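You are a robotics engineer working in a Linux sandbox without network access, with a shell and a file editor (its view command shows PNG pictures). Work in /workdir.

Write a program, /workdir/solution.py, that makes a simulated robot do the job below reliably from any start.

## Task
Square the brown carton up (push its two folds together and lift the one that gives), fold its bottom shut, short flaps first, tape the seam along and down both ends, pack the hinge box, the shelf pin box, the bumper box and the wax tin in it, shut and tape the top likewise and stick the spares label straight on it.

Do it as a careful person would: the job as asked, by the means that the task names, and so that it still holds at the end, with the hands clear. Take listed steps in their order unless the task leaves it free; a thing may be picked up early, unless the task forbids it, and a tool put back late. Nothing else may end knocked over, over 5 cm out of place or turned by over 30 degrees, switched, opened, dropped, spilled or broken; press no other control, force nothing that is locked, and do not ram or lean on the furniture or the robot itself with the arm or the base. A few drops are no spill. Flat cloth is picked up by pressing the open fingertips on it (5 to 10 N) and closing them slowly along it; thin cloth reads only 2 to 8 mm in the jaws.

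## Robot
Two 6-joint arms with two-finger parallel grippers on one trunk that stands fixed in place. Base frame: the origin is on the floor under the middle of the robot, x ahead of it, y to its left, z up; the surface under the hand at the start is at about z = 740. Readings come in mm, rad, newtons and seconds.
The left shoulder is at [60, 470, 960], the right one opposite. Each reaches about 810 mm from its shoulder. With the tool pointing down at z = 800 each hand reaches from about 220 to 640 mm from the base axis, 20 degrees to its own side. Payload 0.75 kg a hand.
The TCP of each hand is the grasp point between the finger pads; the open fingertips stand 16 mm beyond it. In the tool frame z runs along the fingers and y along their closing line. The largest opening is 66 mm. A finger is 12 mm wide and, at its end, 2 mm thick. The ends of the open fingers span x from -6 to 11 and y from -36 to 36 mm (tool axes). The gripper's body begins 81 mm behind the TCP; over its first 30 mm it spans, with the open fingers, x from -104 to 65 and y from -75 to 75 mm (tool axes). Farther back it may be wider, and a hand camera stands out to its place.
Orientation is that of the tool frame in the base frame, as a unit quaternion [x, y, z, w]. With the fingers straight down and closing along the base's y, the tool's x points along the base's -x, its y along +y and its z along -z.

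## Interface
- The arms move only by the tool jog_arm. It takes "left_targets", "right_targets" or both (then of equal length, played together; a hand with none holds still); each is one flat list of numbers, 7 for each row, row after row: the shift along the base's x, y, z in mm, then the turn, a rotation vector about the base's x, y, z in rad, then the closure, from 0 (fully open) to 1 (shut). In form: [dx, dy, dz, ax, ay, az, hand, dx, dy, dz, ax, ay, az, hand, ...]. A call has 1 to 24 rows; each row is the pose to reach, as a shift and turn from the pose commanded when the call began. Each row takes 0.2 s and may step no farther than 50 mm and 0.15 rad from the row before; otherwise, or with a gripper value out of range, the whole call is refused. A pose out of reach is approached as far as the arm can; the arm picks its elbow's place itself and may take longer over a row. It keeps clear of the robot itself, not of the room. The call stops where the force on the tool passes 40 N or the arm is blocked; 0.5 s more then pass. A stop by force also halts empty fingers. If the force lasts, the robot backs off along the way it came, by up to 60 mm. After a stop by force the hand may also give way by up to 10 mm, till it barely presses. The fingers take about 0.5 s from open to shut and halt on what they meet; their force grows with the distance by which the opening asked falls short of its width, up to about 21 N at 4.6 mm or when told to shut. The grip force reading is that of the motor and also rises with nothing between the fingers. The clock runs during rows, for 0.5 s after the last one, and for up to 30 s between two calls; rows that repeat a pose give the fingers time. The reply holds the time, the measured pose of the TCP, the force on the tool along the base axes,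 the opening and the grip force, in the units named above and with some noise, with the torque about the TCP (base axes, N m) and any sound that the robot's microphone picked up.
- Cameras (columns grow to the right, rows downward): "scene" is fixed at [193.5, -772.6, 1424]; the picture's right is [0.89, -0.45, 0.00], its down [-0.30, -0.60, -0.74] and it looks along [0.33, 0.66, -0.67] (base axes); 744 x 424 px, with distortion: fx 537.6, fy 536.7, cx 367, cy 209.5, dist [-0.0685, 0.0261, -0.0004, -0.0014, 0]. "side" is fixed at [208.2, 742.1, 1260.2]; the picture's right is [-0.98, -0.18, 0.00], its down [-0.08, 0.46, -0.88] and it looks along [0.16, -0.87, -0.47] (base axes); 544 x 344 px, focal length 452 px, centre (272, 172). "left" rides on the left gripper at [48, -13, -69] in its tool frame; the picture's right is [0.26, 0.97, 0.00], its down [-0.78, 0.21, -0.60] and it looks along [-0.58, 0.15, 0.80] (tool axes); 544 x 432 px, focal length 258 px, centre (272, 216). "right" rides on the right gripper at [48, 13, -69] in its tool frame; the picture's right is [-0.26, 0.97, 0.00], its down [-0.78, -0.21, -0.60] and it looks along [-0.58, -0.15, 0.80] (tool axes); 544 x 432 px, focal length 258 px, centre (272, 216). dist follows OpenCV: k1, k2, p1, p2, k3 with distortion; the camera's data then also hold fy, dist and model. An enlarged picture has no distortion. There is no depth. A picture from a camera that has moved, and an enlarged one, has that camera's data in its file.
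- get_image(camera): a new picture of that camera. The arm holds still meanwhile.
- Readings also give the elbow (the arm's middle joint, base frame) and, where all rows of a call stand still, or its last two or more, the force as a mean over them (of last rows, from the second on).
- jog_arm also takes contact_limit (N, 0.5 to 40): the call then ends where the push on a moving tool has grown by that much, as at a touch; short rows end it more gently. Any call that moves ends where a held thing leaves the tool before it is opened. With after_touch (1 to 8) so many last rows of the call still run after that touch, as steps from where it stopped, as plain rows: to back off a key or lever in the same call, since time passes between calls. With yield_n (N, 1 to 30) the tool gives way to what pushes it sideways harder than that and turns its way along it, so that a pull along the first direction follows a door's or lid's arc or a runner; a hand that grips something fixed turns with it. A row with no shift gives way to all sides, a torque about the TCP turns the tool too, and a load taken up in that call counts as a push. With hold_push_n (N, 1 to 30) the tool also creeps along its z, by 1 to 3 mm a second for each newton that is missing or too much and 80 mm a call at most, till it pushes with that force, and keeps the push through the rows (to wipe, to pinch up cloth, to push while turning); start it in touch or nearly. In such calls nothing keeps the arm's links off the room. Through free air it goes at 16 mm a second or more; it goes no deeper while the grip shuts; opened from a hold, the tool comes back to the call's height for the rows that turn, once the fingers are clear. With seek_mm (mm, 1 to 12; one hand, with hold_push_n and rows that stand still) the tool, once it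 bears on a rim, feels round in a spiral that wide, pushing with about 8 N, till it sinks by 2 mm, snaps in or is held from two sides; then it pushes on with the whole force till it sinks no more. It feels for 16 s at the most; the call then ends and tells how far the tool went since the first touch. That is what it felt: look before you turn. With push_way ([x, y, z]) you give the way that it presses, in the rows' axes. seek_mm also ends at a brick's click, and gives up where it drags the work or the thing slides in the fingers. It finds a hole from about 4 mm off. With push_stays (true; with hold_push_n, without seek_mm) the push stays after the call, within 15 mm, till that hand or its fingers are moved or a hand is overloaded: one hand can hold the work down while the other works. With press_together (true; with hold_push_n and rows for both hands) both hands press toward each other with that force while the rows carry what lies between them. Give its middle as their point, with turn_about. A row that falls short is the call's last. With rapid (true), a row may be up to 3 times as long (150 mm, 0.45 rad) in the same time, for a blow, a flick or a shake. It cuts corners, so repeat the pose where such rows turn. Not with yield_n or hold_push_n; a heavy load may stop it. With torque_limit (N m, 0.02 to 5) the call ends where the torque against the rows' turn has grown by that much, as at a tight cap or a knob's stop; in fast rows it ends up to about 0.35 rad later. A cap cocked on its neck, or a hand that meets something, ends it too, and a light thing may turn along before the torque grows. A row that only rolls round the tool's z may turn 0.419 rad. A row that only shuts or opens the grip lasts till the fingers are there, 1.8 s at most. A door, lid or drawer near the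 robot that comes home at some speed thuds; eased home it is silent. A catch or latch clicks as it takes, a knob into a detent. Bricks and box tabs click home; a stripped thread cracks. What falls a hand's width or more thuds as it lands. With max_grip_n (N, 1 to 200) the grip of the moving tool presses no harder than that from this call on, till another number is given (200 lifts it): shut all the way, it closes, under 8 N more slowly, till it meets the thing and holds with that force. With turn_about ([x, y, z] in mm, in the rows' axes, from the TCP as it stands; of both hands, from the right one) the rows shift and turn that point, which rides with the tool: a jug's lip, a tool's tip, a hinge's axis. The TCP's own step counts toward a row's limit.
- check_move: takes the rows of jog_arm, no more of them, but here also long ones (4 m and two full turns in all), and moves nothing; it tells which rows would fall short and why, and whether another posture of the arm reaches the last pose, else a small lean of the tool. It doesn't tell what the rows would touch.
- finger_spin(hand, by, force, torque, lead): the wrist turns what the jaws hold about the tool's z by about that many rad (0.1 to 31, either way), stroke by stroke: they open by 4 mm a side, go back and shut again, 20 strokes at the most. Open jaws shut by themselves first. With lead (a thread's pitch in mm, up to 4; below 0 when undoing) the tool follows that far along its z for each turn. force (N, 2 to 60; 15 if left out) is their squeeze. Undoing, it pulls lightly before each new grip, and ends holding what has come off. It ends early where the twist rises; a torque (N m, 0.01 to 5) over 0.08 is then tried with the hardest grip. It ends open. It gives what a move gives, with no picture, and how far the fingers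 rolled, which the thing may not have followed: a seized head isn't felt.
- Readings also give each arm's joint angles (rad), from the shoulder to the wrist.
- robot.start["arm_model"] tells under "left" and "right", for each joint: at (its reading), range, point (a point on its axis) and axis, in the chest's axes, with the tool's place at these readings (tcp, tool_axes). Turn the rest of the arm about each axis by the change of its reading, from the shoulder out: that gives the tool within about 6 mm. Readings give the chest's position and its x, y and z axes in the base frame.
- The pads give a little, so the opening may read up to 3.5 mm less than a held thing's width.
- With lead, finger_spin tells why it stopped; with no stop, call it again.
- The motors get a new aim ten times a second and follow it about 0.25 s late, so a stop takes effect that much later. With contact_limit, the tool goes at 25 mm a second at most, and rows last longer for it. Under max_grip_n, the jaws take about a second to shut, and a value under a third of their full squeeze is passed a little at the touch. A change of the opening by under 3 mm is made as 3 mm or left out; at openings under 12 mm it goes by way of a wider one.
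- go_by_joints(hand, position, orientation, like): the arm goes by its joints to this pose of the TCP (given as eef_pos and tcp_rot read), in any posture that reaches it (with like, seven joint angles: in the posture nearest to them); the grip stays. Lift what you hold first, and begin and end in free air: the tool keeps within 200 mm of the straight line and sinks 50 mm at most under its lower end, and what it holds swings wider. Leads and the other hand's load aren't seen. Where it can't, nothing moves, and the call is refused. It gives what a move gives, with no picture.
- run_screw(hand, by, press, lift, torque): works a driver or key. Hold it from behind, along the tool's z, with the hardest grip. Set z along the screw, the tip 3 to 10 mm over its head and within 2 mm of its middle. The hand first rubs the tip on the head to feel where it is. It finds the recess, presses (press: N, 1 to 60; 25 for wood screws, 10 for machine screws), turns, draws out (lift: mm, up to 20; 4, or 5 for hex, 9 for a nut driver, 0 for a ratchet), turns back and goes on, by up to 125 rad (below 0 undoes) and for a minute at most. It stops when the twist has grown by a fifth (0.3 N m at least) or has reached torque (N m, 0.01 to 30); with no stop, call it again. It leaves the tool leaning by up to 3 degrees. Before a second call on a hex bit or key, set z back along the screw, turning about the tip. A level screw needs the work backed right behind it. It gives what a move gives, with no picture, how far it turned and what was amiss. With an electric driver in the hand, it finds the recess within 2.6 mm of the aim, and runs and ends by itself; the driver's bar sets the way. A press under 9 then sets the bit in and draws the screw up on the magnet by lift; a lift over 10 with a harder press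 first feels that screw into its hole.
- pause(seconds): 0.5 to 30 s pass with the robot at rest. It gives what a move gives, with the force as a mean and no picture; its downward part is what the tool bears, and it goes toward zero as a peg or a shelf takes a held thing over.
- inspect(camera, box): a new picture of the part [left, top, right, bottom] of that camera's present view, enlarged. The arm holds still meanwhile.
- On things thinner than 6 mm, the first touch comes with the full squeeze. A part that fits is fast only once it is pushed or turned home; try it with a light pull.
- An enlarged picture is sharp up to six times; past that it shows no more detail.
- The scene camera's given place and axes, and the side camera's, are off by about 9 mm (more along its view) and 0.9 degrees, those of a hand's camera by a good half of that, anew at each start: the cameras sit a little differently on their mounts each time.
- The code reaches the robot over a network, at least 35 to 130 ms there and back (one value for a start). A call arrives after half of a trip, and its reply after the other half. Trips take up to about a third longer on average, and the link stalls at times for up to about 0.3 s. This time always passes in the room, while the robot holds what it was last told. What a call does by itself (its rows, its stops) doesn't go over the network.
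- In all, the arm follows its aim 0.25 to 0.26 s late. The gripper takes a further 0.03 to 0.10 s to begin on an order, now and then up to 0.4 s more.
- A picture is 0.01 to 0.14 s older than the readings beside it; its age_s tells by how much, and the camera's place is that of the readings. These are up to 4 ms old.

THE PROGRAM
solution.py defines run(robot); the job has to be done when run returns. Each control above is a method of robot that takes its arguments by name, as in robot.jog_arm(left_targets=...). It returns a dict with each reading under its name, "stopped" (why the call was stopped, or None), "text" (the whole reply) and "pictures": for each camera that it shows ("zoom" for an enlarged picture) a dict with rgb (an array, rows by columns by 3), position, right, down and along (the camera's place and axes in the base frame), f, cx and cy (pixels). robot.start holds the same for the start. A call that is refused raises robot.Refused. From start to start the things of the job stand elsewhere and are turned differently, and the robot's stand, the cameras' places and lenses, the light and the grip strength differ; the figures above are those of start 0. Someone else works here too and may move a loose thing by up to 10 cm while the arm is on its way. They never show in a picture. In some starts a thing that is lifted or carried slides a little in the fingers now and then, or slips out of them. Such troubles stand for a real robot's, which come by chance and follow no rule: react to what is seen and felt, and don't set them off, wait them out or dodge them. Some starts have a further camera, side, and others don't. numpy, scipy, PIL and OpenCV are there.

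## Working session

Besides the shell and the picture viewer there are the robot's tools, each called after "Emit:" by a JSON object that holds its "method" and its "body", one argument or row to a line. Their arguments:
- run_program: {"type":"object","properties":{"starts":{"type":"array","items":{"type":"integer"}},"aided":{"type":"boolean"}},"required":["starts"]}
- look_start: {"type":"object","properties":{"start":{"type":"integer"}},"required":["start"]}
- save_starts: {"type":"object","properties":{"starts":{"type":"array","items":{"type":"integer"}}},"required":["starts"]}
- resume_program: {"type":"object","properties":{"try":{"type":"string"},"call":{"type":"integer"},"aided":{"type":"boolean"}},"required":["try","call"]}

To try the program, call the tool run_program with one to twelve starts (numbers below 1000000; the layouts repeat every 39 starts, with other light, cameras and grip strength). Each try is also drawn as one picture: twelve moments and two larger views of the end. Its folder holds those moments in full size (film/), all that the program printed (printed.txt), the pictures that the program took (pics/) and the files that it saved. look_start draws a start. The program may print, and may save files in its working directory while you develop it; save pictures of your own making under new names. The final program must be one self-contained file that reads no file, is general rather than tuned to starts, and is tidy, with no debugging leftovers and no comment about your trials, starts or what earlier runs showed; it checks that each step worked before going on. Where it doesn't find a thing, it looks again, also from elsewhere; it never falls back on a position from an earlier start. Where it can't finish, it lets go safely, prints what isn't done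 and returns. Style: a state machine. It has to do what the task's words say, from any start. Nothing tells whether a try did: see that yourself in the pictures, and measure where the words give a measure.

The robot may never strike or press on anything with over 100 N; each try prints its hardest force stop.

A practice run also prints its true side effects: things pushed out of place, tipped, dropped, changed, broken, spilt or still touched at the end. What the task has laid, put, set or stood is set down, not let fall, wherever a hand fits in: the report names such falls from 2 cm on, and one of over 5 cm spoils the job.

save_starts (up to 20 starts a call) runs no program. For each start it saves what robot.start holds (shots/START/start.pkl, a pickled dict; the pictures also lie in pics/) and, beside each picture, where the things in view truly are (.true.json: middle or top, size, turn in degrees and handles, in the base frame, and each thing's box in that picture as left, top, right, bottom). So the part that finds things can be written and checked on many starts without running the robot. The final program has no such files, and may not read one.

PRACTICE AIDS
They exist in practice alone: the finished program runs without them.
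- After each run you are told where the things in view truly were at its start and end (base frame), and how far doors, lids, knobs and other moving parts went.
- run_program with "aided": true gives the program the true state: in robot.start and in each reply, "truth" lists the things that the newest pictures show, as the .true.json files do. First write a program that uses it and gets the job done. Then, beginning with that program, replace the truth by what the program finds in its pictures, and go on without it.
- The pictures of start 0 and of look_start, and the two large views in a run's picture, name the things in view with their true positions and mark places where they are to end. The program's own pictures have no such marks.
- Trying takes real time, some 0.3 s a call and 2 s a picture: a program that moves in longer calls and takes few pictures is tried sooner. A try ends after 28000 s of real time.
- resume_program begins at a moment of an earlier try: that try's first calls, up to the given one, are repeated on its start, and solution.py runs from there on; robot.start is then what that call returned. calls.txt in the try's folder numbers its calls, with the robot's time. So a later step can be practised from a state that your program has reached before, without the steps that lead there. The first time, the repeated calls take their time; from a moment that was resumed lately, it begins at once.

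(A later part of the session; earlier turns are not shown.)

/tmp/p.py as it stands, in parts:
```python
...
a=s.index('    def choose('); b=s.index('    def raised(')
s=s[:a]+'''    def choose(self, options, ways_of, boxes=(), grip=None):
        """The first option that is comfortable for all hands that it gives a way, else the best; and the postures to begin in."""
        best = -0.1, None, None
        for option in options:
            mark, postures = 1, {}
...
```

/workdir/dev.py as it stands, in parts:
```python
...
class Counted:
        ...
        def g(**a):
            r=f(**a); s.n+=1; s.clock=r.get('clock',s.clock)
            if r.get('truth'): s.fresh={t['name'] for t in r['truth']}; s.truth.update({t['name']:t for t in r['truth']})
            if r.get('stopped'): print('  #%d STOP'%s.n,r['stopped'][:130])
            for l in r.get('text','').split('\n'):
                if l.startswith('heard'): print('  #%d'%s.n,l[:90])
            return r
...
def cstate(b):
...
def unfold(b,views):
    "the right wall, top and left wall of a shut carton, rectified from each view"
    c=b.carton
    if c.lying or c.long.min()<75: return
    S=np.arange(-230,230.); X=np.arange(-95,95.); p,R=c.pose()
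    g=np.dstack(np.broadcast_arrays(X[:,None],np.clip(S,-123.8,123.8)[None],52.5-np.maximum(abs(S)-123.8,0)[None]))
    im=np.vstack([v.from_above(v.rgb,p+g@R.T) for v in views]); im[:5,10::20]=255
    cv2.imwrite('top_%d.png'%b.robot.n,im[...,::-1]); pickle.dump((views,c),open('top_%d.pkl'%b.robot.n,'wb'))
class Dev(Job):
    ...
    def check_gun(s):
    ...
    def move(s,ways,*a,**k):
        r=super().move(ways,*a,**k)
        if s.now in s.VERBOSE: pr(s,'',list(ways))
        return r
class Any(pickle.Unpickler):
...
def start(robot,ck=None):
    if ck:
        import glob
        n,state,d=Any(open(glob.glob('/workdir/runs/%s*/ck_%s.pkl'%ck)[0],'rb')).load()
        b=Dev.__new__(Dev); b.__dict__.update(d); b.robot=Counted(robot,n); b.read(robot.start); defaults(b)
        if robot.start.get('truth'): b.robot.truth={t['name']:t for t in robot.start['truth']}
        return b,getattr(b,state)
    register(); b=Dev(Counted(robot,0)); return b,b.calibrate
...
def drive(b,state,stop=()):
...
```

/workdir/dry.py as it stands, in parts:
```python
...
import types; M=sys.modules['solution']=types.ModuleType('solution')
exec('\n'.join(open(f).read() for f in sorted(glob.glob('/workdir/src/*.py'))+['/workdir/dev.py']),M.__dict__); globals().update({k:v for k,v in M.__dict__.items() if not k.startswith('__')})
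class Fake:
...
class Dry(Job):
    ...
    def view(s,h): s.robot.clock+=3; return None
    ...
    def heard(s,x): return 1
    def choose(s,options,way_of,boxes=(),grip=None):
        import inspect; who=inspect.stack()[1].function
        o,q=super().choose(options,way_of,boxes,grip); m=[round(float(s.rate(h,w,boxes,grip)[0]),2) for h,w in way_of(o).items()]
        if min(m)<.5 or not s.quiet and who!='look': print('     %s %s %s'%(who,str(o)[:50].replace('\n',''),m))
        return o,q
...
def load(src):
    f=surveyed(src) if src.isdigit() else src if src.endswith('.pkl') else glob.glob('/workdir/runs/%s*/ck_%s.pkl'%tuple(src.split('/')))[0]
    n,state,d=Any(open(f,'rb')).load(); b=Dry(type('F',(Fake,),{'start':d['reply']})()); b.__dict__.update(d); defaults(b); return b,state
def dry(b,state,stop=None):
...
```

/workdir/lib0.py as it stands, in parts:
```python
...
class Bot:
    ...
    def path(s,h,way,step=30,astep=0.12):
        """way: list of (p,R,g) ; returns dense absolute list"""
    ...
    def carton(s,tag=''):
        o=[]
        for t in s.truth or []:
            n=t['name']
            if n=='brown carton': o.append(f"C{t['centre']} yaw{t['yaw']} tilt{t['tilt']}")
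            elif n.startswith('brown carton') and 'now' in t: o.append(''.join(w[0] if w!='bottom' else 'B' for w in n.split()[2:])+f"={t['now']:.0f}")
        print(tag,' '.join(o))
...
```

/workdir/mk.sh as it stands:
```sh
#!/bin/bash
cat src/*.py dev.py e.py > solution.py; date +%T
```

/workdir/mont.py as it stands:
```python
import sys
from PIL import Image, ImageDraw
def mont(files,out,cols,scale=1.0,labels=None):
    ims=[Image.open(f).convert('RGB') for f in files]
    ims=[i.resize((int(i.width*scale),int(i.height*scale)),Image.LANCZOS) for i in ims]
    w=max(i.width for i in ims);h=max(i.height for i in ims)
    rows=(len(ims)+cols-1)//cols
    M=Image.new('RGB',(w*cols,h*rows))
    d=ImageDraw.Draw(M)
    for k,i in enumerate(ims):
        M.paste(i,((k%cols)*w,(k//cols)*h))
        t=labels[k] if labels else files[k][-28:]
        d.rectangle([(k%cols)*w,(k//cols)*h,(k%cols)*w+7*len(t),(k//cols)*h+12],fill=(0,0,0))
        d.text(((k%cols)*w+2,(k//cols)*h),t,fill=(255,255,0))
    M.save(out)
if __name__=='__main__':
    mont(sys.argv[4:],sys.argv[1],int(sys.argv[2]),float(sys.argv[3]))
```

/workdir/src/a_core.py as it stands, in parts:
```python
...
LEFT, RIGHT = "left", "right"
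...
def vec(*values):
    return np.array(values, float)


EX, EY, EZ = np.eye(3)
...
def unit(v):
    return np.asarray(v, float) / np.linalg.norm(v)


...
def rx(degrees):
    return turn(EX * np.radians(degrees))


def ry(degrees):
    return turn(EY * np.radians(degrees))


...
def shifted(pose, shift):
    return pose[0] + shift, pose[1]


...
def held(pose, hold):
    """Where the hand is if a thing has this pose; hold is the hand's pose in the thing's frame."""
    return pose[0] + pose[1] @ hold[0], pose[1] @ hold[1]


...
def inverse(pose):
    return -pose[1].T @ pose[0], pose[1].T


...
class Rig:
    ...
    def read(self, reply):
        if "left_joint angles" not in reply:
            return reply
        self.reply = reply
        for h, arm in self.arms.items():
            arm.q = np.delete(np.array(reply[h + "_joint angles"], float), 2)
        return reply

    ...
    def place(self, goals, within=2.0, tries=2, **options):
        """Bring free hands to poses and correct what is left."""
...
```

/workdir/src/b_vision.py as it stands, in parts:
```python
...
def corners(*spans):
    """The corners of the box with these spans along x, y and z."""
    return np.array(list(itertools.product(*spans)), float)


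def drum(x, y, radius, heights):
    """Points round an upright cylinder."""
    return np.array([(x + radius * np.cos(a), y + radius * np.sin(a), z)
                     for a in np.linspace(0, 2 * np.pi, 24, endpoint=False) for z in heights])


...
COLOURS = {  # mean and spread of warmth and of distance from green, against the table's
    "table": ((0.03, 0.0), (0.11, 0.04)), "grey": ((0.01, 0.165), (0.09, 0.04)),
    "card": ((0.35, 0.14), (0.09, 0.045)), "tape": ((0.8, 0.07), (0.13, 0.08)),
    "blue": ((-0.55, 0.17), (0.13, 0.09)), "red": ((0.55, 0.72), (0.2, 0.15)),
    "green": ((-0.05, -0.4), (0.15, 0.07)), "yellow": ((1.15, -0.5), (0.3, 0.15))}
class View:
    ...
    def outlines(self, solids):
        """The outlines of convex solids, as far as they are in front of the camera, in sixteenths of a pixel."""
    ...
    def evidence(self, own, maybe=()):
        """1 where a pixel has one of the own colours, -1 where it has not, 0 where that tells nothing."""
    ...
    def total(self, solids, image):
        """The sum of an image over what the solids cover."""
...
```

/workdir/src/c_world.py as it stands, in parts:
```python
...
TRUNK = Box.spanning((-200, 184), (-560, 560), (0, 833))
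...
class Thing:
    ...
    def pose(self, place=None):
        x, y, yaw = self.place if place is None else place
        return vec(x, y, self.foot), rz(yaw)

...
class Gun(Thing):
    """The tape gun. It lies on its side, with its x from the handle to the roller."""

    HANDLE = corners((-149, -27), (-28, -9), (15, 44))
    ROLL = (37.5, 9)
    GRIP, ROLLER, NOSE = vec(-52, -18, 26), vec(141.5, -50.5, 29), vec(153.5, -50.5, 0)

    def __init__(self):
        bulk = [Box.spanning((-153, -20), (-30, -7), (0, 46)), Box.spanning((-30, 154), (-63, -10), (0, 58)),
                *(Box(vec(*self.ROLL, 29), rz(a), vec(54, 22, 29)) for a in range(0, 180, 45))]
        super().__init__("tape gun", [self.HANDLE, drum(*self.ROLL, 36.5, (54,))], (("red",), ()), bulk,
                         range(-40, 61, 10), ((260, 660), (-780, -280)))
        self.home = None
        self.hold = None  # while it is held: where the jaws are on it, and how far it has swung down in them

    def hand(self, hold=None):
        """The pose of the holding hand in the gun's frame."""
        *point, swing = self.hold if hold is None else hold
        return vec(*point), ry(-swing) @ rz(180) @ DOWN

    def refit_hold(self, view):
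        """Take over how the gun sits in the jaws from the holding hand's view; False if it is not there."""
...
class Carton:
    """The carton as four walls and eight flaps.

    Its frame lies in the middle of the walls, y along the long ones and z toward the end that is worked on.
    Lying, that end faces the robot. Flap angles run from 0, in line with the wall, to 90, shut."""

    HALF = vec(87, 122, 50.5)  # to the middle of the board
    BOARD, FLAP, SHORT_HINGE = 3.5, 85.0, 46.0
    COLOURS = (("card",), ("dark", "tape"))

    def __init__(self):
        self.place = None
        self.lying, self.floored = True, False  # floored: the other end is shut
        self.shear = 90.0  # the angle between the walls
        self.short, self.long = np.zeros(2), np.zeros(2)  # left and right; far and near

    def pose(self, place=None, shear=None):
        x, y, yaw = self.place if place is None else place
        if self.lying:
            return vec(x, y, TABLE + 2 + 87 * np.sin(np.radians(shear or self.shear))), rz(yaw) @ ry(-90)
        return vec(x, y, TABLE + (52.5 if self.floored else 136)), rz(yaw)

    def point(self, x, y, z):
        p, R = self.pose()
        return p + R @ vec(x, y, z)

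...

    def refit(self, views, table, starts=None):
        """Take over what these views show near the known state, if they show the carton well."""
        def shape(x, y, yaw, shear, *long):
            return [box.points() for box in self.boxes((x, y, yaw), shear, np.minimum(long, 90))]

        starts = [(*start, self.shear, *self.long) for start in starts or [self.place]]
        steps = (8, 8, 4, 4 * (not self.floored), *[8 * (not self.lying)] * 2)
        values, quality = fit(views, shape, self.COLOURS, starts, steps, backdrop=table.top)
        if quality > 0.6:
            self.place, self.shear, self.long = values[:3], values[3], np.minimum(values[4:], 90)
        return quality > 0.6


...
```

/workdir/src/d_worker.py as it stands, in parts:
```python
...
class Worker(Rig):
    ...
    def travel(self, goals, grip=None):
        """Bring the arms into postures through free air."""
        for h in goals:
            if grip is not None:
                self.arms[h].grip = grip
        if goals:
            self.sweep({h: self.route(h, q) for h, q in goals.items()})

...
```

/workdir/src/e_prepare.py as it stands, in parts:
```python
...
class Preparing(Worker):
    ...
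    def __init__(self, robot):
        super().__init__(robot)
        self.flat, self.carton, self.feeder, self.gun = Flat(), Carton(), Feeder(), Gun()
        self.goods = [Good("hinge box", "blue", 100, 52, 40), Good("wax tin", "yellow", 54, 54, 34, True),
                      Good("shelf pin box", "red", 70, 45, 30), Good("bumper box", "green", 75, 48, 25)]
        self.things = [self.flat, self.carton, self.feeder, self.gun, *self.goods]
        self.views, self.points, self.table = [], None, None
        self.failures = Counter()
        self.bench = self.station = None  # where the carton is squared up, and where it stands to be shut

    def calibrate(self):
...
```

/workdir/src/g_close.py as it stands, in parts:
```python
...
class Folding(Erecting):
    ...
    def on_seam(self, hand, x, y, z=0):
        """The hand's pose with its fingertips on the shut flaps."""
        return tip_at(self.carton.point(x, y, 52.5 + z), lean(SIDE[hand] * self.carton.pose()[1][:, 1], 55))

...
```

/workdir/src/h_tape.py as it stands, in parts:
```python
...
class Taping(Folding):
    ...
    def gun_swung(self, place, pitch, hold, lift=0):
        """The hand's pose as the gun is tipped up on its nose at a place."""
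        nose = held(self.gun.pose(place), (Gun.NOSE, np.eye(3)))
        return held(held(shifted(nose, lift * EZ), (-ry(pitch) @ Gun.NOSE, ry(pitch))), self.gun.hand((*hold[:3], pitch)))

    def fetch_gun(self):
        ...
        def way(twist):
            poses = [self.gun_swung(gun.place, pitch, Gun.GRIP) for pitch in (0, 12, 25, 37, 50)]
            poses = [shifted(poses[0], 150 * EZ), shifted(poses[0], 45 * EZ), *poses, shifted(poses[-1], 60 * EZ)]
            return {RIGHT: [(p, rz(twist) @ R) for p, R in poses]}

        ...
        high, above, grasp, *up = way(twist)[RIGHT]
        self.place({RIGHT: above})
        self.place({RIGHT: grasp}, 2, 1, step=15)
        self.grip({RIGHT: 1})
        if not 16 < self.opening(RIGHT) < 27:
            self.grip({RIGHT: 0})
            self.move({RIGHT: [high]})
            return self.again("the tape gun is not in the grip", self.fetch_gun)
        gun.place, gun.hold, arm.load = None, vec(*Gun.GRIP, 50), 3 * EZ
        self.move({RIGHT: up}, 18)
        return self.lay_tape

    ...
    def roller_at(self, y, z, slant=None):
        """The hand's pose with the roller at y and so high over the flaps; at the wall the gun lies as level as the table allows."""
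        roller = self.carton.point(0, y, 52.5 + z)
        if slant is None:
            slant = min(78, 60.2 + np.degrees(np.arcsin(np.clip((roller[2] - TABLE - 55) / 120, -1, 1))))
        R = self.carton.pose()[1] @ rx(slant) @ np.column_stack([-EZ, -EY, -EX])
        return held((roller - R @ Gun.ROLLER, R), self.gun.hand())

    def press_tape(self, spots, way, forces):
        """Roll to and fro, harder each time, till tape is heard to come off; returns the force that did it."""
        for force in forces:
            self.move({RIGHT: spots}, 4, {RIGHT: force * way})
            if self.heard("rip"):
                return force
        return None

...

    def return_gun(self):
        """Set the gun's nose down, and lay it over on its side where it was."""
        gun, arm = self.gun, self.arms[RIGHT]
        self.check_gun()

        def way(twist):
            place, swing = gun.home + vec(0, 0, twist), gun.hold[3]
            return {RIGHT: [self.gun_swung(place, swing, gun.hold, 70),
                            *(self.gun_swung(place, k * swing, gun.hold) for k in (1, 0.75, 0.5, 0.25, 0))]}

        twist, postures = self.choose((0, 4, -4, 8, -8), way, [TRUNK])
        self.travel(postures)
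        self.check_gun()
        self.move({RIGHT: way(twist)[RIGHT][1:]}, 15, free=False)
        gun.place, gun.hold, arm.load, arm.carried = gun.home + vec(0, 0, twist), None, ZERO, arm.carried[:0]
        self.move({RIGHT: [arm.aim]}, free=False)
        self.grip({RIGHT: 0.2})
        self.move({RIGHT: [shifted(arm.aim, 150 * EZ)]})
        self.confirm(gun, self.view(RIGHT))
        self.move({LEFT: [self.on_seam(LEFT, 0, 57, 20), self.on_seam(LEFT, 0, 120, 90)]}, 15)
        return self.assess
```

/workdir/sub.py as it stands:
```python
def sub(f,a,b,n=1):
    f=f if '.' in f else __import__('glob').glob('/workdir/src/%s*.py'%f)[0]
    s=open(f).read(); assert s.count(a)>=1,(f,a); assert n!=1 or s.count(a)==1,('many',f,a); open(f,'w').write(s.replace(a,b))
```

Emit:
{"method": "resume_program", "body": {
  "try": "089_start0",
  "call": 111,
  "aided": true
}}

```text
start 0: the program ran to its end; ended at 271 s after 29 calls; force stops 0; side effects: none; picture: runs/091_start0/film.png
truly, at the start (base frame, mm): brown carton middle [460.0, -98.0, 742.0], turned -90.0 degrees; hinge box middle [367.0, 90.0, 760.0], turned -70.0 degrees; brown carton inside top [415.0, -98.0, 828.0], turned -90.0 degrees; shelf pin box middle [328.0, 222.0, 755.0], turned 138.0 degrees; bumper box middle [453.0, 215.0, 752.0], turned 140.0 degrees; wax tin middle [465.0, 92.0, 757.0], turned -99.0 degrees; spares label middle [605.0, 142.0, 815.0], turned -90.0 degrees; brown carton back bottom flap middle [366.0, -268.0, 752.0], turned to 0.0 degrees (shut 90.0, open 0.0); brown carton front bottom flap middle [366.0, -98.0, 742.0], turned to 0.0 degrees (shut 90.0, open 0.0); brown carton back wall middle [460.0, -268.0, 752.0], turned to 178.0 degrees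 (shut 90.0, open 0.0); brown carton left bottom flap middle [370.0, -63.0, 749.0], turned to 0.0 degrees (shut 90.0, open 0.0); brown carton right bottom flap middle [370.0, -303.0, 745.0], turned to -0.0 degrees (shut 90.0, open 0.0); brown carton left wall middle [460.0, -63.0, 749.0], turned to 2.0 degrees (shut 90.0, open 0.0); brown carton right wall middle [460.0, -303.0, 745.0], turned to 2.0 degrees (shut 90.0, open 0.0); brown carton back top flap middle [554.0, -268.0, 752.0], turned to 0.0 degrees (shut 90.0, open 0.0); brown carton front top flap middle [554.0, -98.0, 742.0], turned to 0.0 degrees (shut 90.0, open 0.0)
truly, at the end (base frame, mm): brown carton middle [290.0, -160.0, 876.0], turned -88.0 degrees; hinge box middle [400.0, 152.0, 760.0], turned 149.0 degrees; brown carton inside top [377.0, -158.0, 921.0], turned -88.0 degrees; shelf pin box middle [328.0, 222.0, 755.0], turned 138.0 degrees; bumper box middle [453.0, 215.0, 752.0], turned 140.0 degrees; wax tin middle [489.0, 286.0, 757.0], turned -99.0 degrees; spares label middle [605.0, 142.0, 815.0], turned -90.0 degrees; brown carton left bottom flap middle [376.0, -76.0, 921.0], turned to 93.3 degrees (shut 90.0, open 0.0); brown carton right bottom flap middle [377.0, -234.0, 921.0], turned to 93.1 degrees (shut 90.0, open 0.0); brown carton left wall middle [373.0, -33.0, 876.0], turned to 91.7 degrees (shut 90.0, open 0.0); brown carton front bottom flap middle [325.0, -159.0, 953.0], turned to 53.5 degrees (shut 90.0, open 0.0); brown carton right wall middle [380.0, -277.0, 876.0], turned to 91.7 degrees (shut 90.0, open 0.0); brown carton back bottom flap middle [429.0, -151.0, 953.0], turned to 53.5 degrees (shut 90.0, open 0.0); brown carton back wall middle [463.0, -150.0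, 876.0], turned to 88.3 degrees (shut 90.0, open 0.0); brown carton left top flap middle [373.0, -33.0, 787.0], turned to 0.0 degrees (shut 90.0, open 0.0); brown carton right top flap middle [380.0, -277.0, 787.0], turned to -0.0 degrees (shut 90.0, open 0.0)
truly, parts that move: brown carton back bottom flap turns from 90 (shut) to 0 (open) degrees: 0 at the start, 0 to 90.4 on the way, 53.5 at the end; brown carton front bottom flap turns from 90 (shut) to 0 (open) degrees: 0 at the start, 0 to 90.3 on the way, 53.5 at the end; brown carton back wall turns from 90 (shut) to 0 (open) degrees: 178 at the start, 88 to 178 on the way, 88.3 at the end; brown carton left bottom flap turns from 90 (shut) to 0 (open) degrees: 0 at the start, 0 to 93.4 on the way, 93.3 at the end; brown carton right bottom flap turns from 90 (shut) to 0 (open) degrees: -0 at the start, -0 to 93.2 on the way, 93.1 at the end; brown carton left wall turns from 90 (shut) to 0 (open) degrees: 2 at the start, 2 to 92 on the way, 91.7 at the end; brown carton right wall turns from 90 (shut) to 0 (open) degrees: 2 at the start, 2 to 91.7 on the way, 91.7 at the end; brown carton back top flap turns from 90 (shut) to 0 (open) degrees: 0 at the start, 0 to 2.8 on the way, 2.8 at the end
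  #112 hold [-57.  -17.6  13.   52. ] centre err [9.2 4.4 3.2] tilt 53/50 yaw 11/11
  #116 hold [-57.  -18.   12.5  50. ] centre err [4.4 0.1 3. ] tilt 88/88 yaw 97/98
  #118 hold [-56.8 -18.   12.1  51.2] centre err [3.6 2.  3.1] tilt 91/89 yaw 89/97
  #118 over roller [   2.5 -113.1   26.1] [-4. -2. -9.] err [3.6 2.  3.1] 21.9 [371. -95. 946.] [ 1. -0. 12.] bBf=90 fBf=90 lBf=93 lw=
  #119 heard: rip
  #119 16 roller [   1.1 -106.1   16.1] [-2. -2. -6.] err [3.7 1.8 3.6] 21.9 [370. -96. 946.] [ 1. -2. 12.] bBf=90 fBf=90 lBf=93 lw=
  #120 -86 roller [ -0.6 -80.   15.9] [-4. -3. -4.] err [3.4 2.5 3.5] 21.9 [370. -95. 945.] [ 1. -1. 12.] bBf=90 fBf=90 lBf=93 lw=
  #121 -66 roller [ -1.6 -59.2  15.7] [-3. -4. -7.] err [3.  2.3 3.3] 21.9 [370. -95. 945.] [ 2. -2. 12.] bBf=90 fBf=90 lBf=93 lw=
  #122 -46 roller [ -3.  -40.5  16.5] [-3. -4. -6.] err [2.5 2.4 3.4] 21.9 [370. -95. 945.] [ 0. -2. 12.] bBf=90 fBf=90 lBf=93 lw=
  #123 -26 roller [ -3.5 -19.6  16.2] [-3. -4. -6.] err [2.9 1.9 3.9] 21.9 [370. -95. 945.] [ 1. -1. 12.] bBf=90 fBf=90 lBf=93 lw=
  #124 heard: snap
  #124 -6 roller [-3.7  0.4 16.1] [-4. -4. -6.] err [1.8 3.1 3.9] 21.9 [370. -95. 945.] [ 0. -1. 11.] bBf=90 fBf=90 lBf=93 lw=
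  #125 14 roller [-2.9 20.3 16.1] [-3. -5. -6.] err [2.6 2.2 3.1] 21.9 [370. -95. 945.] [ 2. -1. 12.] bBf=90 fBf=90 lBf=93 lw=
  #126 34 roller [-3.3 39.9 15.9] [-2. -4. -6.] err [2.2 2.6 3.8] 21.9 [370. -95. 945.] [ 1. -1. 11.] bBf=90 fBf=90 lBf=93 lw=
  #128 hold [-57.8 -18.   12.1  50.8] centre err [4.3 2.3 3.4] tilt 90/88 yaw 93/99
  #130 hold [-56.9 -17.8  12.4  50.5] centre err [9.9 3.6 4.3] tilt 52/50 yaw 11/11
  #135 confirm True tape [481, -524, 12] err [5.6 3.6] 1
  #136 heard: rip
  #140 seen [ 380.  -152.5    2.5] sh 92 [90. 90.] [90. 56.] | true c[376, -155, 876] y1.6 bBf=54 fBf=54 lBf=93 lw=92 rBf=93
```

```bash
cd /workdir && python3 mont.py v/a.png 1 2 $(ls -d runs/* | sort -V | tail -1)/top_*.png
```

```text
Traceback (most recent call last):
  File "/workdir/mont.py", line 17, in <module>
    mont(sys.argv[4:],sys.argv[1],int(sys.argv[2]),float(sys.argv[3]))
    ~~~~^^^^^^^^^^^^^^^^^^^^^^^^^^^^^^^^^^^^^^^^^^^^^^^^^^^^^^^^^^^^^^
  File "/workdir/mont.py", line 4, in mont
    ims=[Image.open(f).convert('RGB') for f in files]
         ~~~~~~~~~~^^^
FileNotFoundError: [Errno 2] No such file or directory: 'runs/091_start0/top_*.png'
```

View /workdir/v/a.png

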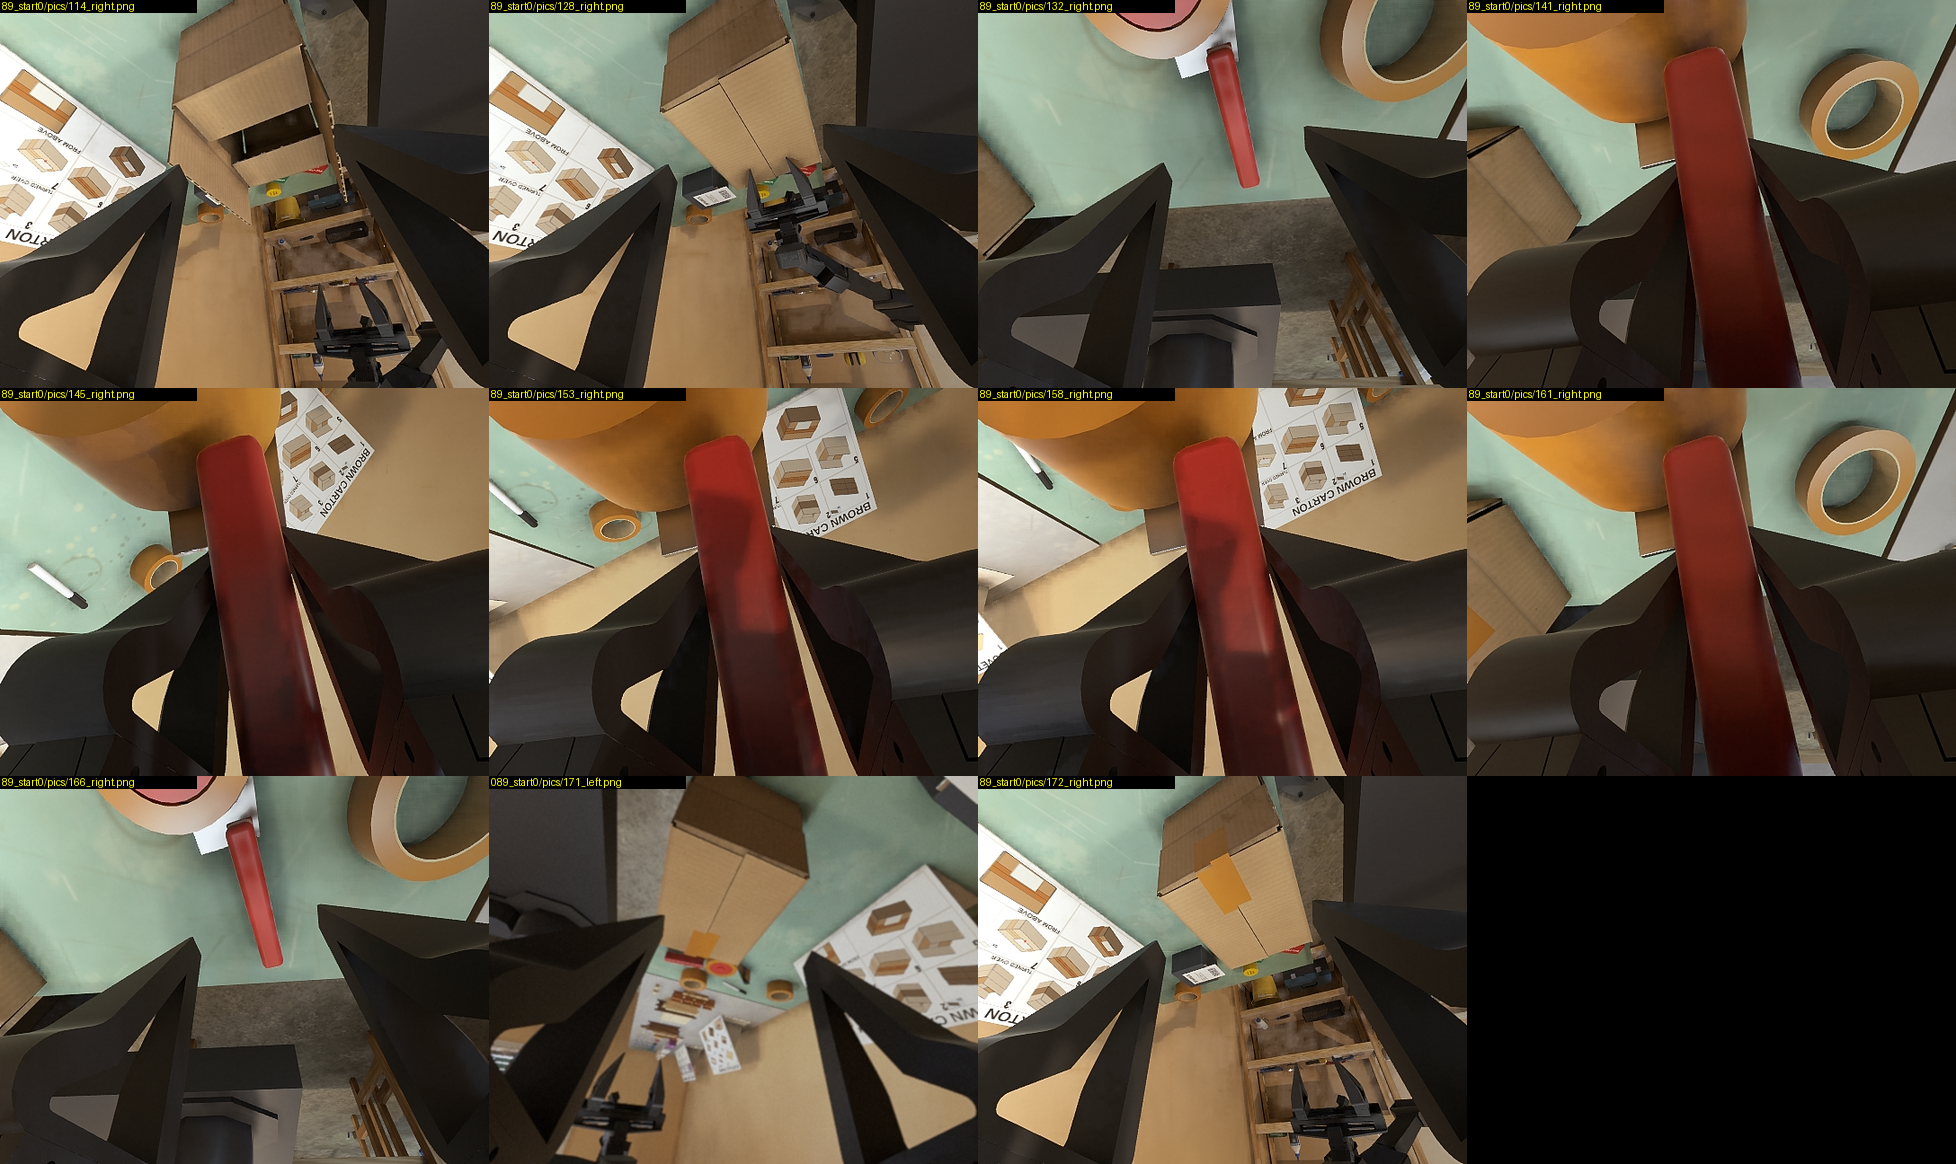

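```bash
cd /workdir && cat > t.py <<'E'
import sys; sys.argv=['x']; exec(open('/workdir/dry.py').read())
ims=[]
for f in ('089_start0/gun_112','089_start0/gun_123'):
    v,t,hold=Any(open(f'runs/{f}.pkl','rb')).load(); g=Gun(); S=2
    im=cv2.resize(v.rgb,None,fx=S,fy=S)
    for h,col in ((hold,(0,255,255)),((-59,-18,20,48.5),(0,0,255))):
        p,R=held(v.arm.pose(v.q),inverse(g.hand(h)))
        for pts in (g.HANDLE,drum(*g.ROLL,54,(5,53)),drum(141.5,-50.5,11,(5,53))):
            for o in v.outlines([p+pts@R.T]): cv2.polylines(im,[o*S+8],True,col,1,shift=4)
    ims.append(im[:600]); print(t)
cv2.imwrite('v/a.png',np.hstack(ims)[...,::-1])
E
python3 t.py
```

```text
{'name': 'red tape gun', 'centre': [555.0, -512.0, 930.0], 'size': [307.0, 125.0, 58.0], 'yaw': 11.0, 'tilt': 50, 'foot_top_z': [793.0, 1066.0], 'handles': [[499.0, -540.0, 1001.0]]}
{'name': 'red tape gun', 'centre': [387.0, -357.0, 1077.0], 'size': [307.0, 125.0, 58.0], 'yaw': 98.0, 'tilt': 89, 'foot_top_z': [913.0, 1242.0], 'handles': [[389.0, -363.0, 1172.0]]}
```

View /workdir/v/a.png

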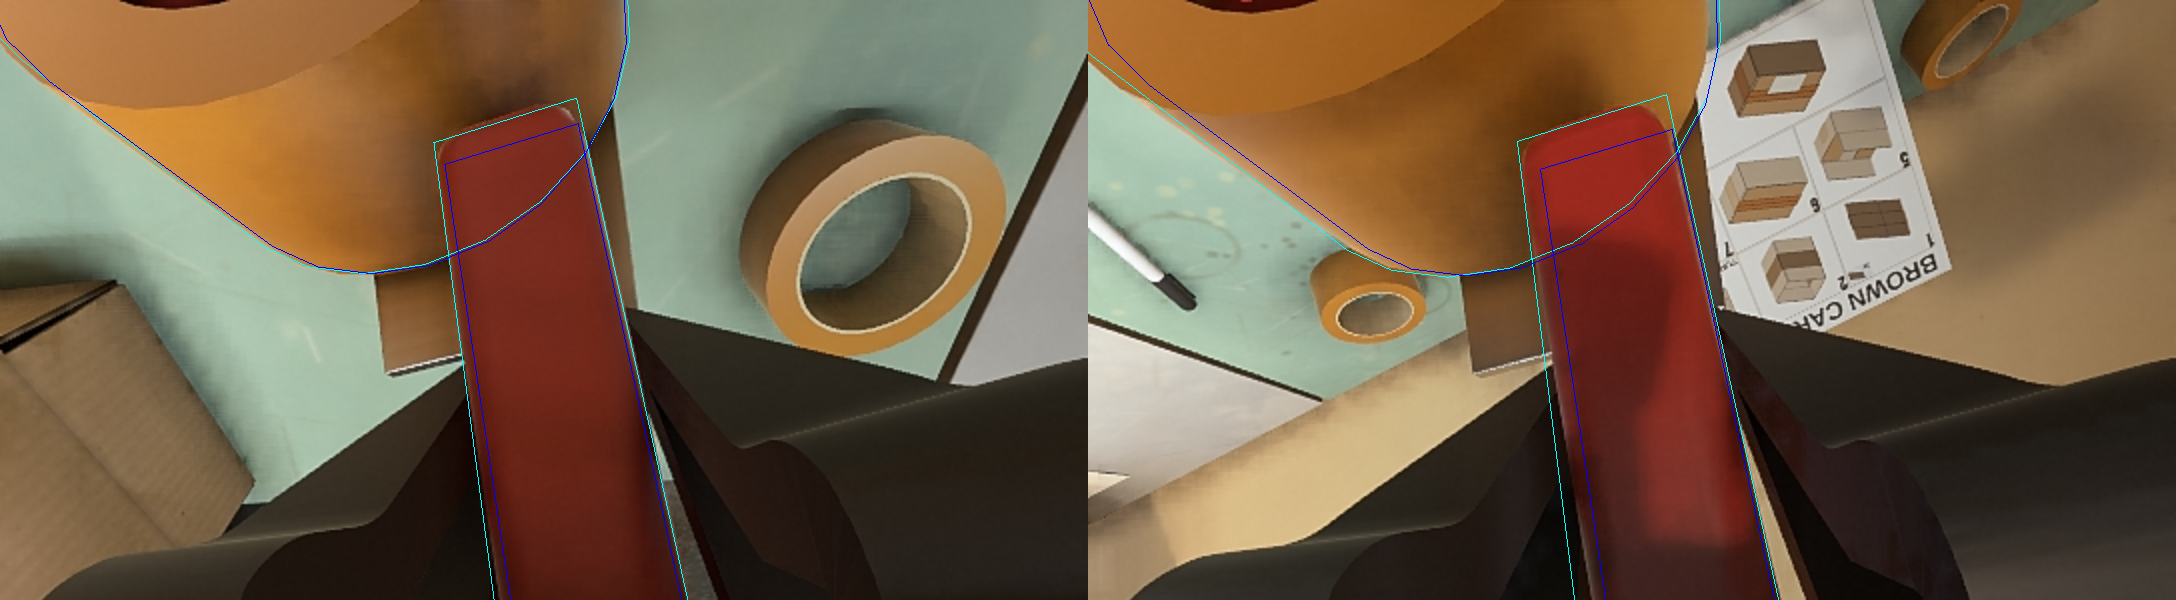

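```bash
cd /workdir && cat > t.py <<'E'
import sys; sys.argv=['x']; exec(open('/workdir/dry.py').read())
D=[Any(open(f,'rb')).load() for f in sorted(glob.glob('runs/0[89]*/gun_*.pkl')) if os.path.getsize(f)>1e5]
def handle(front,top,half,c): return np.vstack([corners((-150,front-c),(-18-half,-18+half),(14+c,top-c)),corners((-150,front-c),(-18-half+c,-18+half-c),(14,top)),corners((front,),(-18-half+c,-18+half-c),(14+c,top-c))])
for front,top,half,c in ((-27,44,9.5,0),(-25,44,11,2),(-24,45,11,2),(-24,44,10.5,0),(-22,45,11,2),(-24,46,11,3)):
    Gun.HANDLE=handle(front,top,half,c); o=[]
    for v,t,hold in D:
        g=Gun(); g.hold=vec(-52,-18,26,50); g.refit_hold(v)
        p,R=held(v.arm.pose(v.q),inverse(g.hand()))
        o.append([*g.hold,*(p+R@vec(0,0,29)-t['centre']),np.degrees(np.arccos(R[2,2]))-t['tilt']])
    print(front,top,half,c,np.mean(o,0),np.std(o,0))
E
python3 t.py
```

```text
-27 44 9.5 0 [-56.7 -17.3  12.3  49.8   5.7   2.5   4.2   1.2] [0.7 0.3 0.9 1.2 3.3 1.2 0.6 1.1]
-25 44 11 2 [-58.2 -18.5  14.8  50.    7.2   2.9   2.1   1.4] [0.7 0.4 0.6 1.2 1.7 1.6 0.6 1.3]
-24 45 11 2 [-58.3 -18.4  16.7  49.    7.4   2.8   1.9   0.5] [0.9 0.4 1.  1.2 1.  1.5 0.8 1. ]
-24 44 10.5 0 [-57.9 -18.   16.8  48.8   7.2   2.7   2.3   0.3] [0.7 0.4 0.7 1.  1.1 1.2 0.7 1.1]
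-22 45 11 2 [-58.6 -18.4  19.2  47.7   7.4   2.8   1.4  -0.7] [0.7 0.4 0.7 1.3 0.9 1.3 1.  1.2]
-24 46 11 3 [-58.5 -18.4  16.8  48.9   7.4   2.9   1.8   0.3] [0.9 0.3 1.  1.2 1.2 1.4 0.7 1.1]
```

```bash
cd /workdir && cat > /tmp/p.py <<'E'
import sys; sys.path.insert(0,'/workdir')
from sub import sub
sub('c_','corners((-149, -27), (-28, -9), (15, 44))','corners((-149, -23.5), (-28.5, -7.5), (14, 44))')
sub('c_','''    def refit(self, views, table, starts=None):''','''    def taped(self, views):
        """For each piece of the tape's way, from the right wall over the seam to the left wall: whether tape shows there."""
        axes, marks = self.pose()[1], []
        for y, z in self.PIECES:
            normal, along = (np.sign(y) * axes[:, 1], EZ) if z else (EZ, axes[:, 1])
            patch = self.point(0, y, 52.5 + z) + corners((-9, 9), (-3, 3)) @ [axes[:, 0], along]
            facing = [view for view in views if unit(view.at - patch[0]) @ normal > 0.3]
            marks.append(sum(view.total([patch], view.evidence(("tape",))) for view in facing) > 0)
        return np.array(marks)

    def refit(self, views, table, starts=None):''')
sub('c_','''    COLOURS = (("card",), ("dark", "tape"))
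''','''    COLOURS = (("card",), ("dark", "tape"))
    PIECES = ([(-124, z) for z in (-50, -30, -10)] + [(y, 0) for y in range(-110, 111, 20)]
              + [(124, z) for z in (-10, -30, -50)])
''')
s=open('/workdir/src/h_tape.py').read()
a=s.index('    def press_tape('); b=s.index('    def return_gun(')
s=s[:a]+'''    def roll_over(self, pieces, way, forces):
        """Roll over one piece after another; where no tape is heard to come off, again and harder."""
        proven = None
        for piece in pieces:
            for force in forces if proven is None else forces[forces >= proven][:3]:
                self.move({RIGHT: piece}, 5, {RIGHT: force * way})
                p,R=held(self.pose(RIGHT),inverse(self.gun.hand())); c,Y=self.carton.pose(); print('  #%d'%self.robot.n,force,(p+R@Gun.ROLLER-c)@Y-52.5*EZ,self.force(RIGHT).round(),self.force(LEFT).round(),cstate(self)[:24],self.robot.truth['red tape gun']['tilt'])
                if self.heard("rip"):
                    proven = force
                    break
            if proven is None:
                return

    def lay_tape(self):
        at, toward = self.roller_at, self.carton.pose()[1][:, 1]
        bare = [piece for piece, taped in zip(Carton.PIECES[:10], self.tape) if not taped]
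        wall, seam = [z for y, z in bare if z], [y for y, z in bare if not z]
        self.check_gun()
        way = [at(-215, 30, 45), at(-175, -52), at(-136, -52), at(-136, -10), at(-112, 28, 15), at(20, 14, 15)]
        self.travel(self.choose([0], lambda _: {RIGHT: way}, [TRUNK])[1])
        self.move({LEFT: [self.on_seam(LEFT, 0, 55, -2)]}, 1, {LEFT: -24 * EZ})
        if wall:
            self.check_gun()
            self.move({RIGHT: [at(-175, wall[0] - 4)]}, 20)
            self.place({RIGHT: at(-148, wall[0] - 4)})
            self.roll_over([[at(-136, z - 4), at(-136, z + 3)] for z in wall], toward, np.arange(4, 14, 1.5))
            slid = (held(self.pose(RIGHT), inverse(self.gun.hand())), self.arms[RIGHT].aim)
            self.move({RIGHT: [at(-152, wall[-1] + 5), at(-150, 0), at(-140, 30, 45)]}, 15)
        if seam:
            self.move({RIGHT: [at(seam[0] - 4, 30, 15)]}, 15)
            self.check_gun()
            self.place({RIGHT: at(seam[0] - 4, 20, 15)}, step=5)
            self.roll_over([[at(y - 4, 14, 15), at(y + 4, 14, 15)] for y in seam], -EZ, np.arange(4, 24, 2))
            self.move({RIGHT: [shifted(self.pose(RIGHT), 30 * EZ), at(-20, 140, 15)]}, 22)
        self.move({RIGHT: [at(-200, 100, 15)]}, 25)
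        return self.return_gun

'''+s[b:]
s=s.replace("            slid = (held(self.pose(RIGHT), inverse(self.gun.hand())), self.arms[RIGHT].aim)\n","")
s=s.replace("roller = self.carton.point(0, y, 52.5 + z)","roller = self.carton.point(3, y, 52.5 + z)")
s=s.replace("@ rx(slant) @ np.column_stack([-EZ, -EY, -EX])","@ rx(slant) @ np.column_stack([-EZ, -EY, -EX]) @ ry(2)")
s=s.replace('''        return held(held(shifted(nose, lift * EZ), (-ry(pitch) @ Gun.NOSE, ry(pitch))), self.gun.hand((*hold[:3], pitch)))''',
'''        point = Gun.GRIP + pitch / hold[3] * (hold[:3] - Gun.GRIP)
        return held(held(shifted(nose, lift * EZ), (-ry(pitch) @ Gun.NOSE, ry(pitch))), self.gun.hand((*point, pitch)))''')
s=s.replace("self.gun_swung(gun.place, pitch, Gun.GRIP)","self.gun_swung(gun.place, pitch, Gun.HOLD)").replace("None, vec(*Gun.GRIP, 50), 3 * EZ","None, Gun.HOLD, 3 * EZ")
open('/workdir/src/h_tape.py','w').write(s)
sub('c_','''vec(153.5, -50.5, 0)
''','''vec(153.5, -50.5, 0)
    HOLD = vec(-58, -18, 17, 49)
''')
sub('e_','        self.failures = Counter()\n','        self.failures = Counter()\n        self.tape = np.zeros(len(Carton.PIECES), bool)\n')
sub('/workdir/dev.py',"    im=np.vstack","    print('   taped',''.join('.#'[int(k)] for k in c.taped(views)))\n    im=np.vstack")
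E
python3 /tmp/p.py
cat > e.py <<'E'
def run(robot):
    b,s=start(robot,('089_start0',111)); drive(b,s)
E
./mk.sh
```

```text
11:13:28
```

Emit:
{"method": "resume_program", "body": {
  "try": "089_start0",
  "call": 111,
  "aided": true
}}

```text
start 0: the program crashed; ended at 743 s after 292 calls; force stops 0; side effects: spares back bottom is still touched; spares front bottom is still touched; spares gun is still touched; picture: runs/092_start0/film.png
truly, at the start (base frame, mm): brown carton middle [460.0, -98.0, 742.0], turned -90.0 degrees; hinge box middle [367.0, 90.0, 760.0], turned -70.0 degrees; brown carton inside top [415.0, -98.0, 828.0], turned -90.0 degrees; shelf pin box middle [328.0, 222.0, 755.0], turned 138.0 degrees; bumper box middle [453.0, 215.0, 752.0], turned 140.0 degrees; wax tin middle [465.0, 92.0, 757.0], turned -99.0 degrees; spares label middle [605.0, 142.0, 815.0], turned -90.0 degrees; brown carton back bottom flap middle [366.0, -268.0, 752.0], turned to 0.0 degrees (shut 90.0, open 0.0); brown carton front bottom flap middle [366.0, -98.0, 742.0], turned to 0.0 degrees (shut 90.0, open 0.0); brown carton back wall middle [460.0, -268.0, 752.0], turned to 178.0 degrees (shut 90.0, open 0.0); brown carton left bottom flap middle [370.0, -63.0, 749.0], turned to 0.0 degrees (shut 90.0, open 0.0); brown carton right bottom flap middle [370.0, -303.0, 745.0], turned to -0.0 degrees (shut 90.0, open 0.0); brown carton left wall middle [460.0, -63.0, 749.0], turned to 2.0 degrees (shut 90.0, open 0.0); brown carton right wall middle [460.0, -303.0, 745.0], turned to 2.0 degrees (shut 90.0, open 0.0); brown carton back top flap middle [554.0, -268.0, 752.0], turned to 0.0 degrees (shut 90.0, open 0.0); brown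 carton front top flap middle [554.0, -98.0, 742.0], turned to 0.0 degrees (shut 90.0, open 0.0)
truly, at the end (base frame, mm): brown carton middle [265.0, -54.0, 876.0], turned -102.0 degrees; hinge box middle [400.0, 152.0, 760.0], turned 149.0 degrees; brown carton inside top [350.0, -71.0, 921.0], turned -102.0 degrees; shelf pin box middle [328.0, 222.0, 755.0], turned 138.0 degrees; bumper box middle [453.0, 215.0, 752.0], turned 140.0 degrees; wax tin middle [489.0, 286.0, 757.0], turned -99.0 degrees; spares label middle [605.0, 142.0, 815.0], turned -90.0 degrees; brown carton left bottom flap middle [365.0, 5.0, 921.0], turned to 93.3 degrees (shut 90.0, open 0.0); brown carton front bottom flap middle [307.0, -63.0, 927.0], turned to 90.4 degrees (shut 90.0, open 0.0); brown carton back bottom flap middle [392.0, -82.0, 927.0], turned to 90.3 degrees (shut 90.0, open 0.0); brown carton left wall middle [374.0, 47.0, 876.0], turned to 89.3 degrees (shut 90.0, open 0.0); red tape gun middle [564.0, -506.0, 924.0], turned 11.0 degrees; brown carton back wall middle [435.0, -91.0, 876.0], turned to 90.7 degrees (shut 90.0, open 0.0); brown carton right bottom flap middle [334.0, -150.0, 921.0], turned to 93.1 degrees (shut 90.0, open 0.0); brown carton left top flap middle [374.0, 47.0, 786.0], turned to 0.0 degrees (shut 90.0, open 0.0); brown carton front top flap middle [269.0, -55.0, 783.0], turned to 5.0 degrees (shut 90.0, open 0.0)
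truly, parts that move: brown carton back bottom flap turns from 90 (shut) to 0 (open) degrees: 0 at the start, 0 to 90.5 on the way, 90.3 at the end; brown carton front bottom flap turns from 90 (shut) to 0 (open) degrees: 0 at the start, 0 to 90.5 on the way, 90.4 at the end; brown carton back wall turns from 90 (shut) to 0 (open) degrees: 178 at the start, 87.8 to 178 on the way, 90.7 at the end; brown carton left bottom flap turns from 90 (shut) to 0 (open) degrees: 0 at the start, 0 to 93.4 on the way, 93.3 at the end; brown carton right bottom flap turns from 90 (shut) to 0 (open) degrees: -0 at the start, -0 to 93.9 on the way, 93.1 at the end; brown carton left wall turns from 90 (shut) to 0 (open) degrees: 2 at the start, 2 to 92.1 on the way, 89.3 at the end; brown carton right wall turns from 90 (shut) to 0 (open) degrees: 2 at the start, 2 to 92.2 on the way, 89.3 at the end; brown carton back top flap turns from 90 (shut) to 0 (open) degrees: 0 at the start, -14.1 to 2.8 on the way, -0.2 at the end
[ 21.2 -63.4  19. ] [ -0. -10.   7.] [-1.  1. 15.] c[350, -87, 876] y-5.2 b 82
  #360 4 [ 26.8 -53.3  18.8] [  0. -13.   4.] [-2.  0. 15.] c[350, -87, 876] y-5.2 b 80
  #361 6 [ 25.2 -50.1  18.5] [ -1. -13.   6.] [-1.  1. 14.] c[350, -87, 876] y-5.2 b 79
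  #362 8 [ 21.3 -48.9  18.1] [ -0. -12.   7.] [-0.  2. 15.] c[350, -86, 876] y-5.2 b 78
  #363 4 [ 21.3 -31.1  15.5] [ -1. -13.   2.] [-1. -0. 15.] c[346, -81, 875] y-7.3 b 74
  #364 6 [ 21.  -28.2  15.6] [ -1. -12.   3.] [-1.  1. 15.] c[346, -81, 875] y-7.3 b 72
  #365 8 [ 18.6 -25.8  13.7] [ -0. -11.   4.] [-1.  1. 15.] c[346, -81, 875] y-7.3 b 70
  #366 4 [15.8 -7.8  9.3] [ -2. -12.  -2.] [-1.  1. 15.] c[343, -74, 876] y-10.9  66
  #367 6 [13.2 -6.1  7.8] [ -2. -13.  -1.] [-0.  1. 15.] c[343, -74, 876] y-10.9  65
  #368 8 [11.6 -5.7  6.6] [ -2. -12.  -2.] [ 0.  1. 15.] c[342, -74, 876] y-11.1  63
  #369 heard: snap
== #370 t=680 cpu 12 return_gun
  #371 hold [-72.6 -19.3   8.4  59.1] centre err [11.8 -0.7  0. ] tilt 103/97 yaw 42/67
  #373 hold [-71.5 -18.5   8.4  57. ] centre err [ 8.1  5.3 -0.9] tilt 57/51 yaw 11/7
  #378 confirm False tape [501, -517, 11] err [9.9 5.4] 1
  #379 heard: rip
== #379 t=698 cpu 13 assess
  #383 seen [352.5 -69.5 -10.2] sh 88 [90. 90.] [90. 58.] | true c[351, -72, 876] y-10.9 bBf=54 fBf=54 lBf=93 lw=88 rBf=93
== #383 t=706 cpu 14 fold_long
== #392 t=722 cpu 14 fetch_gun
   taped ..................
  #394 seen [352.5 -70.5 -11.5] sh 91 [90. 90.] [90. 90.] | true c[350, -72, 876] y-11.4 bBf=90 fBf=90 ftf=5 lBf=93 lw=89 rBf=93
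  #397 confirm True tape [496, -518, 11] err [4.6 3.9] 1
== #402 t=743 cpu 14 lay_tape
  #403 hold [-60.8 -17.8  18.2  49. ] centre err [7.5 4.  0.8] tilt 50/49 yaw 11/11
Traceback (most recent call last):
  File "solution.py", line 1800, in run
    b,s=start(robot,('089_start0',111)); drive(b,s)
                                         ~~~~~^^^^^
  File "solution.py", line 1788, in drive
    state=state()
  File "solution.py", line 1640, in lay_tape
    self.travel(self.choose([0], lambda _: {RIGHT: way}, [TRUNK])[1])
                ~~~~~~~~~~~^^^^^^^^^^^^^^^^^^^^^^^^^^^^^^^^^^^^^^
  File "solution.py", line 970, in choose
    raise Failure("the hands find no way to do this step")
<run_path>.Failure: the hands find no way to do this step
```

```bash
cd /workdir && rm v/a.png; python3 mont.py v/a.png 1 2 $(ls -d runs/* | sort -V | tail -1)/top_*.png
```

```text
(no output)
```

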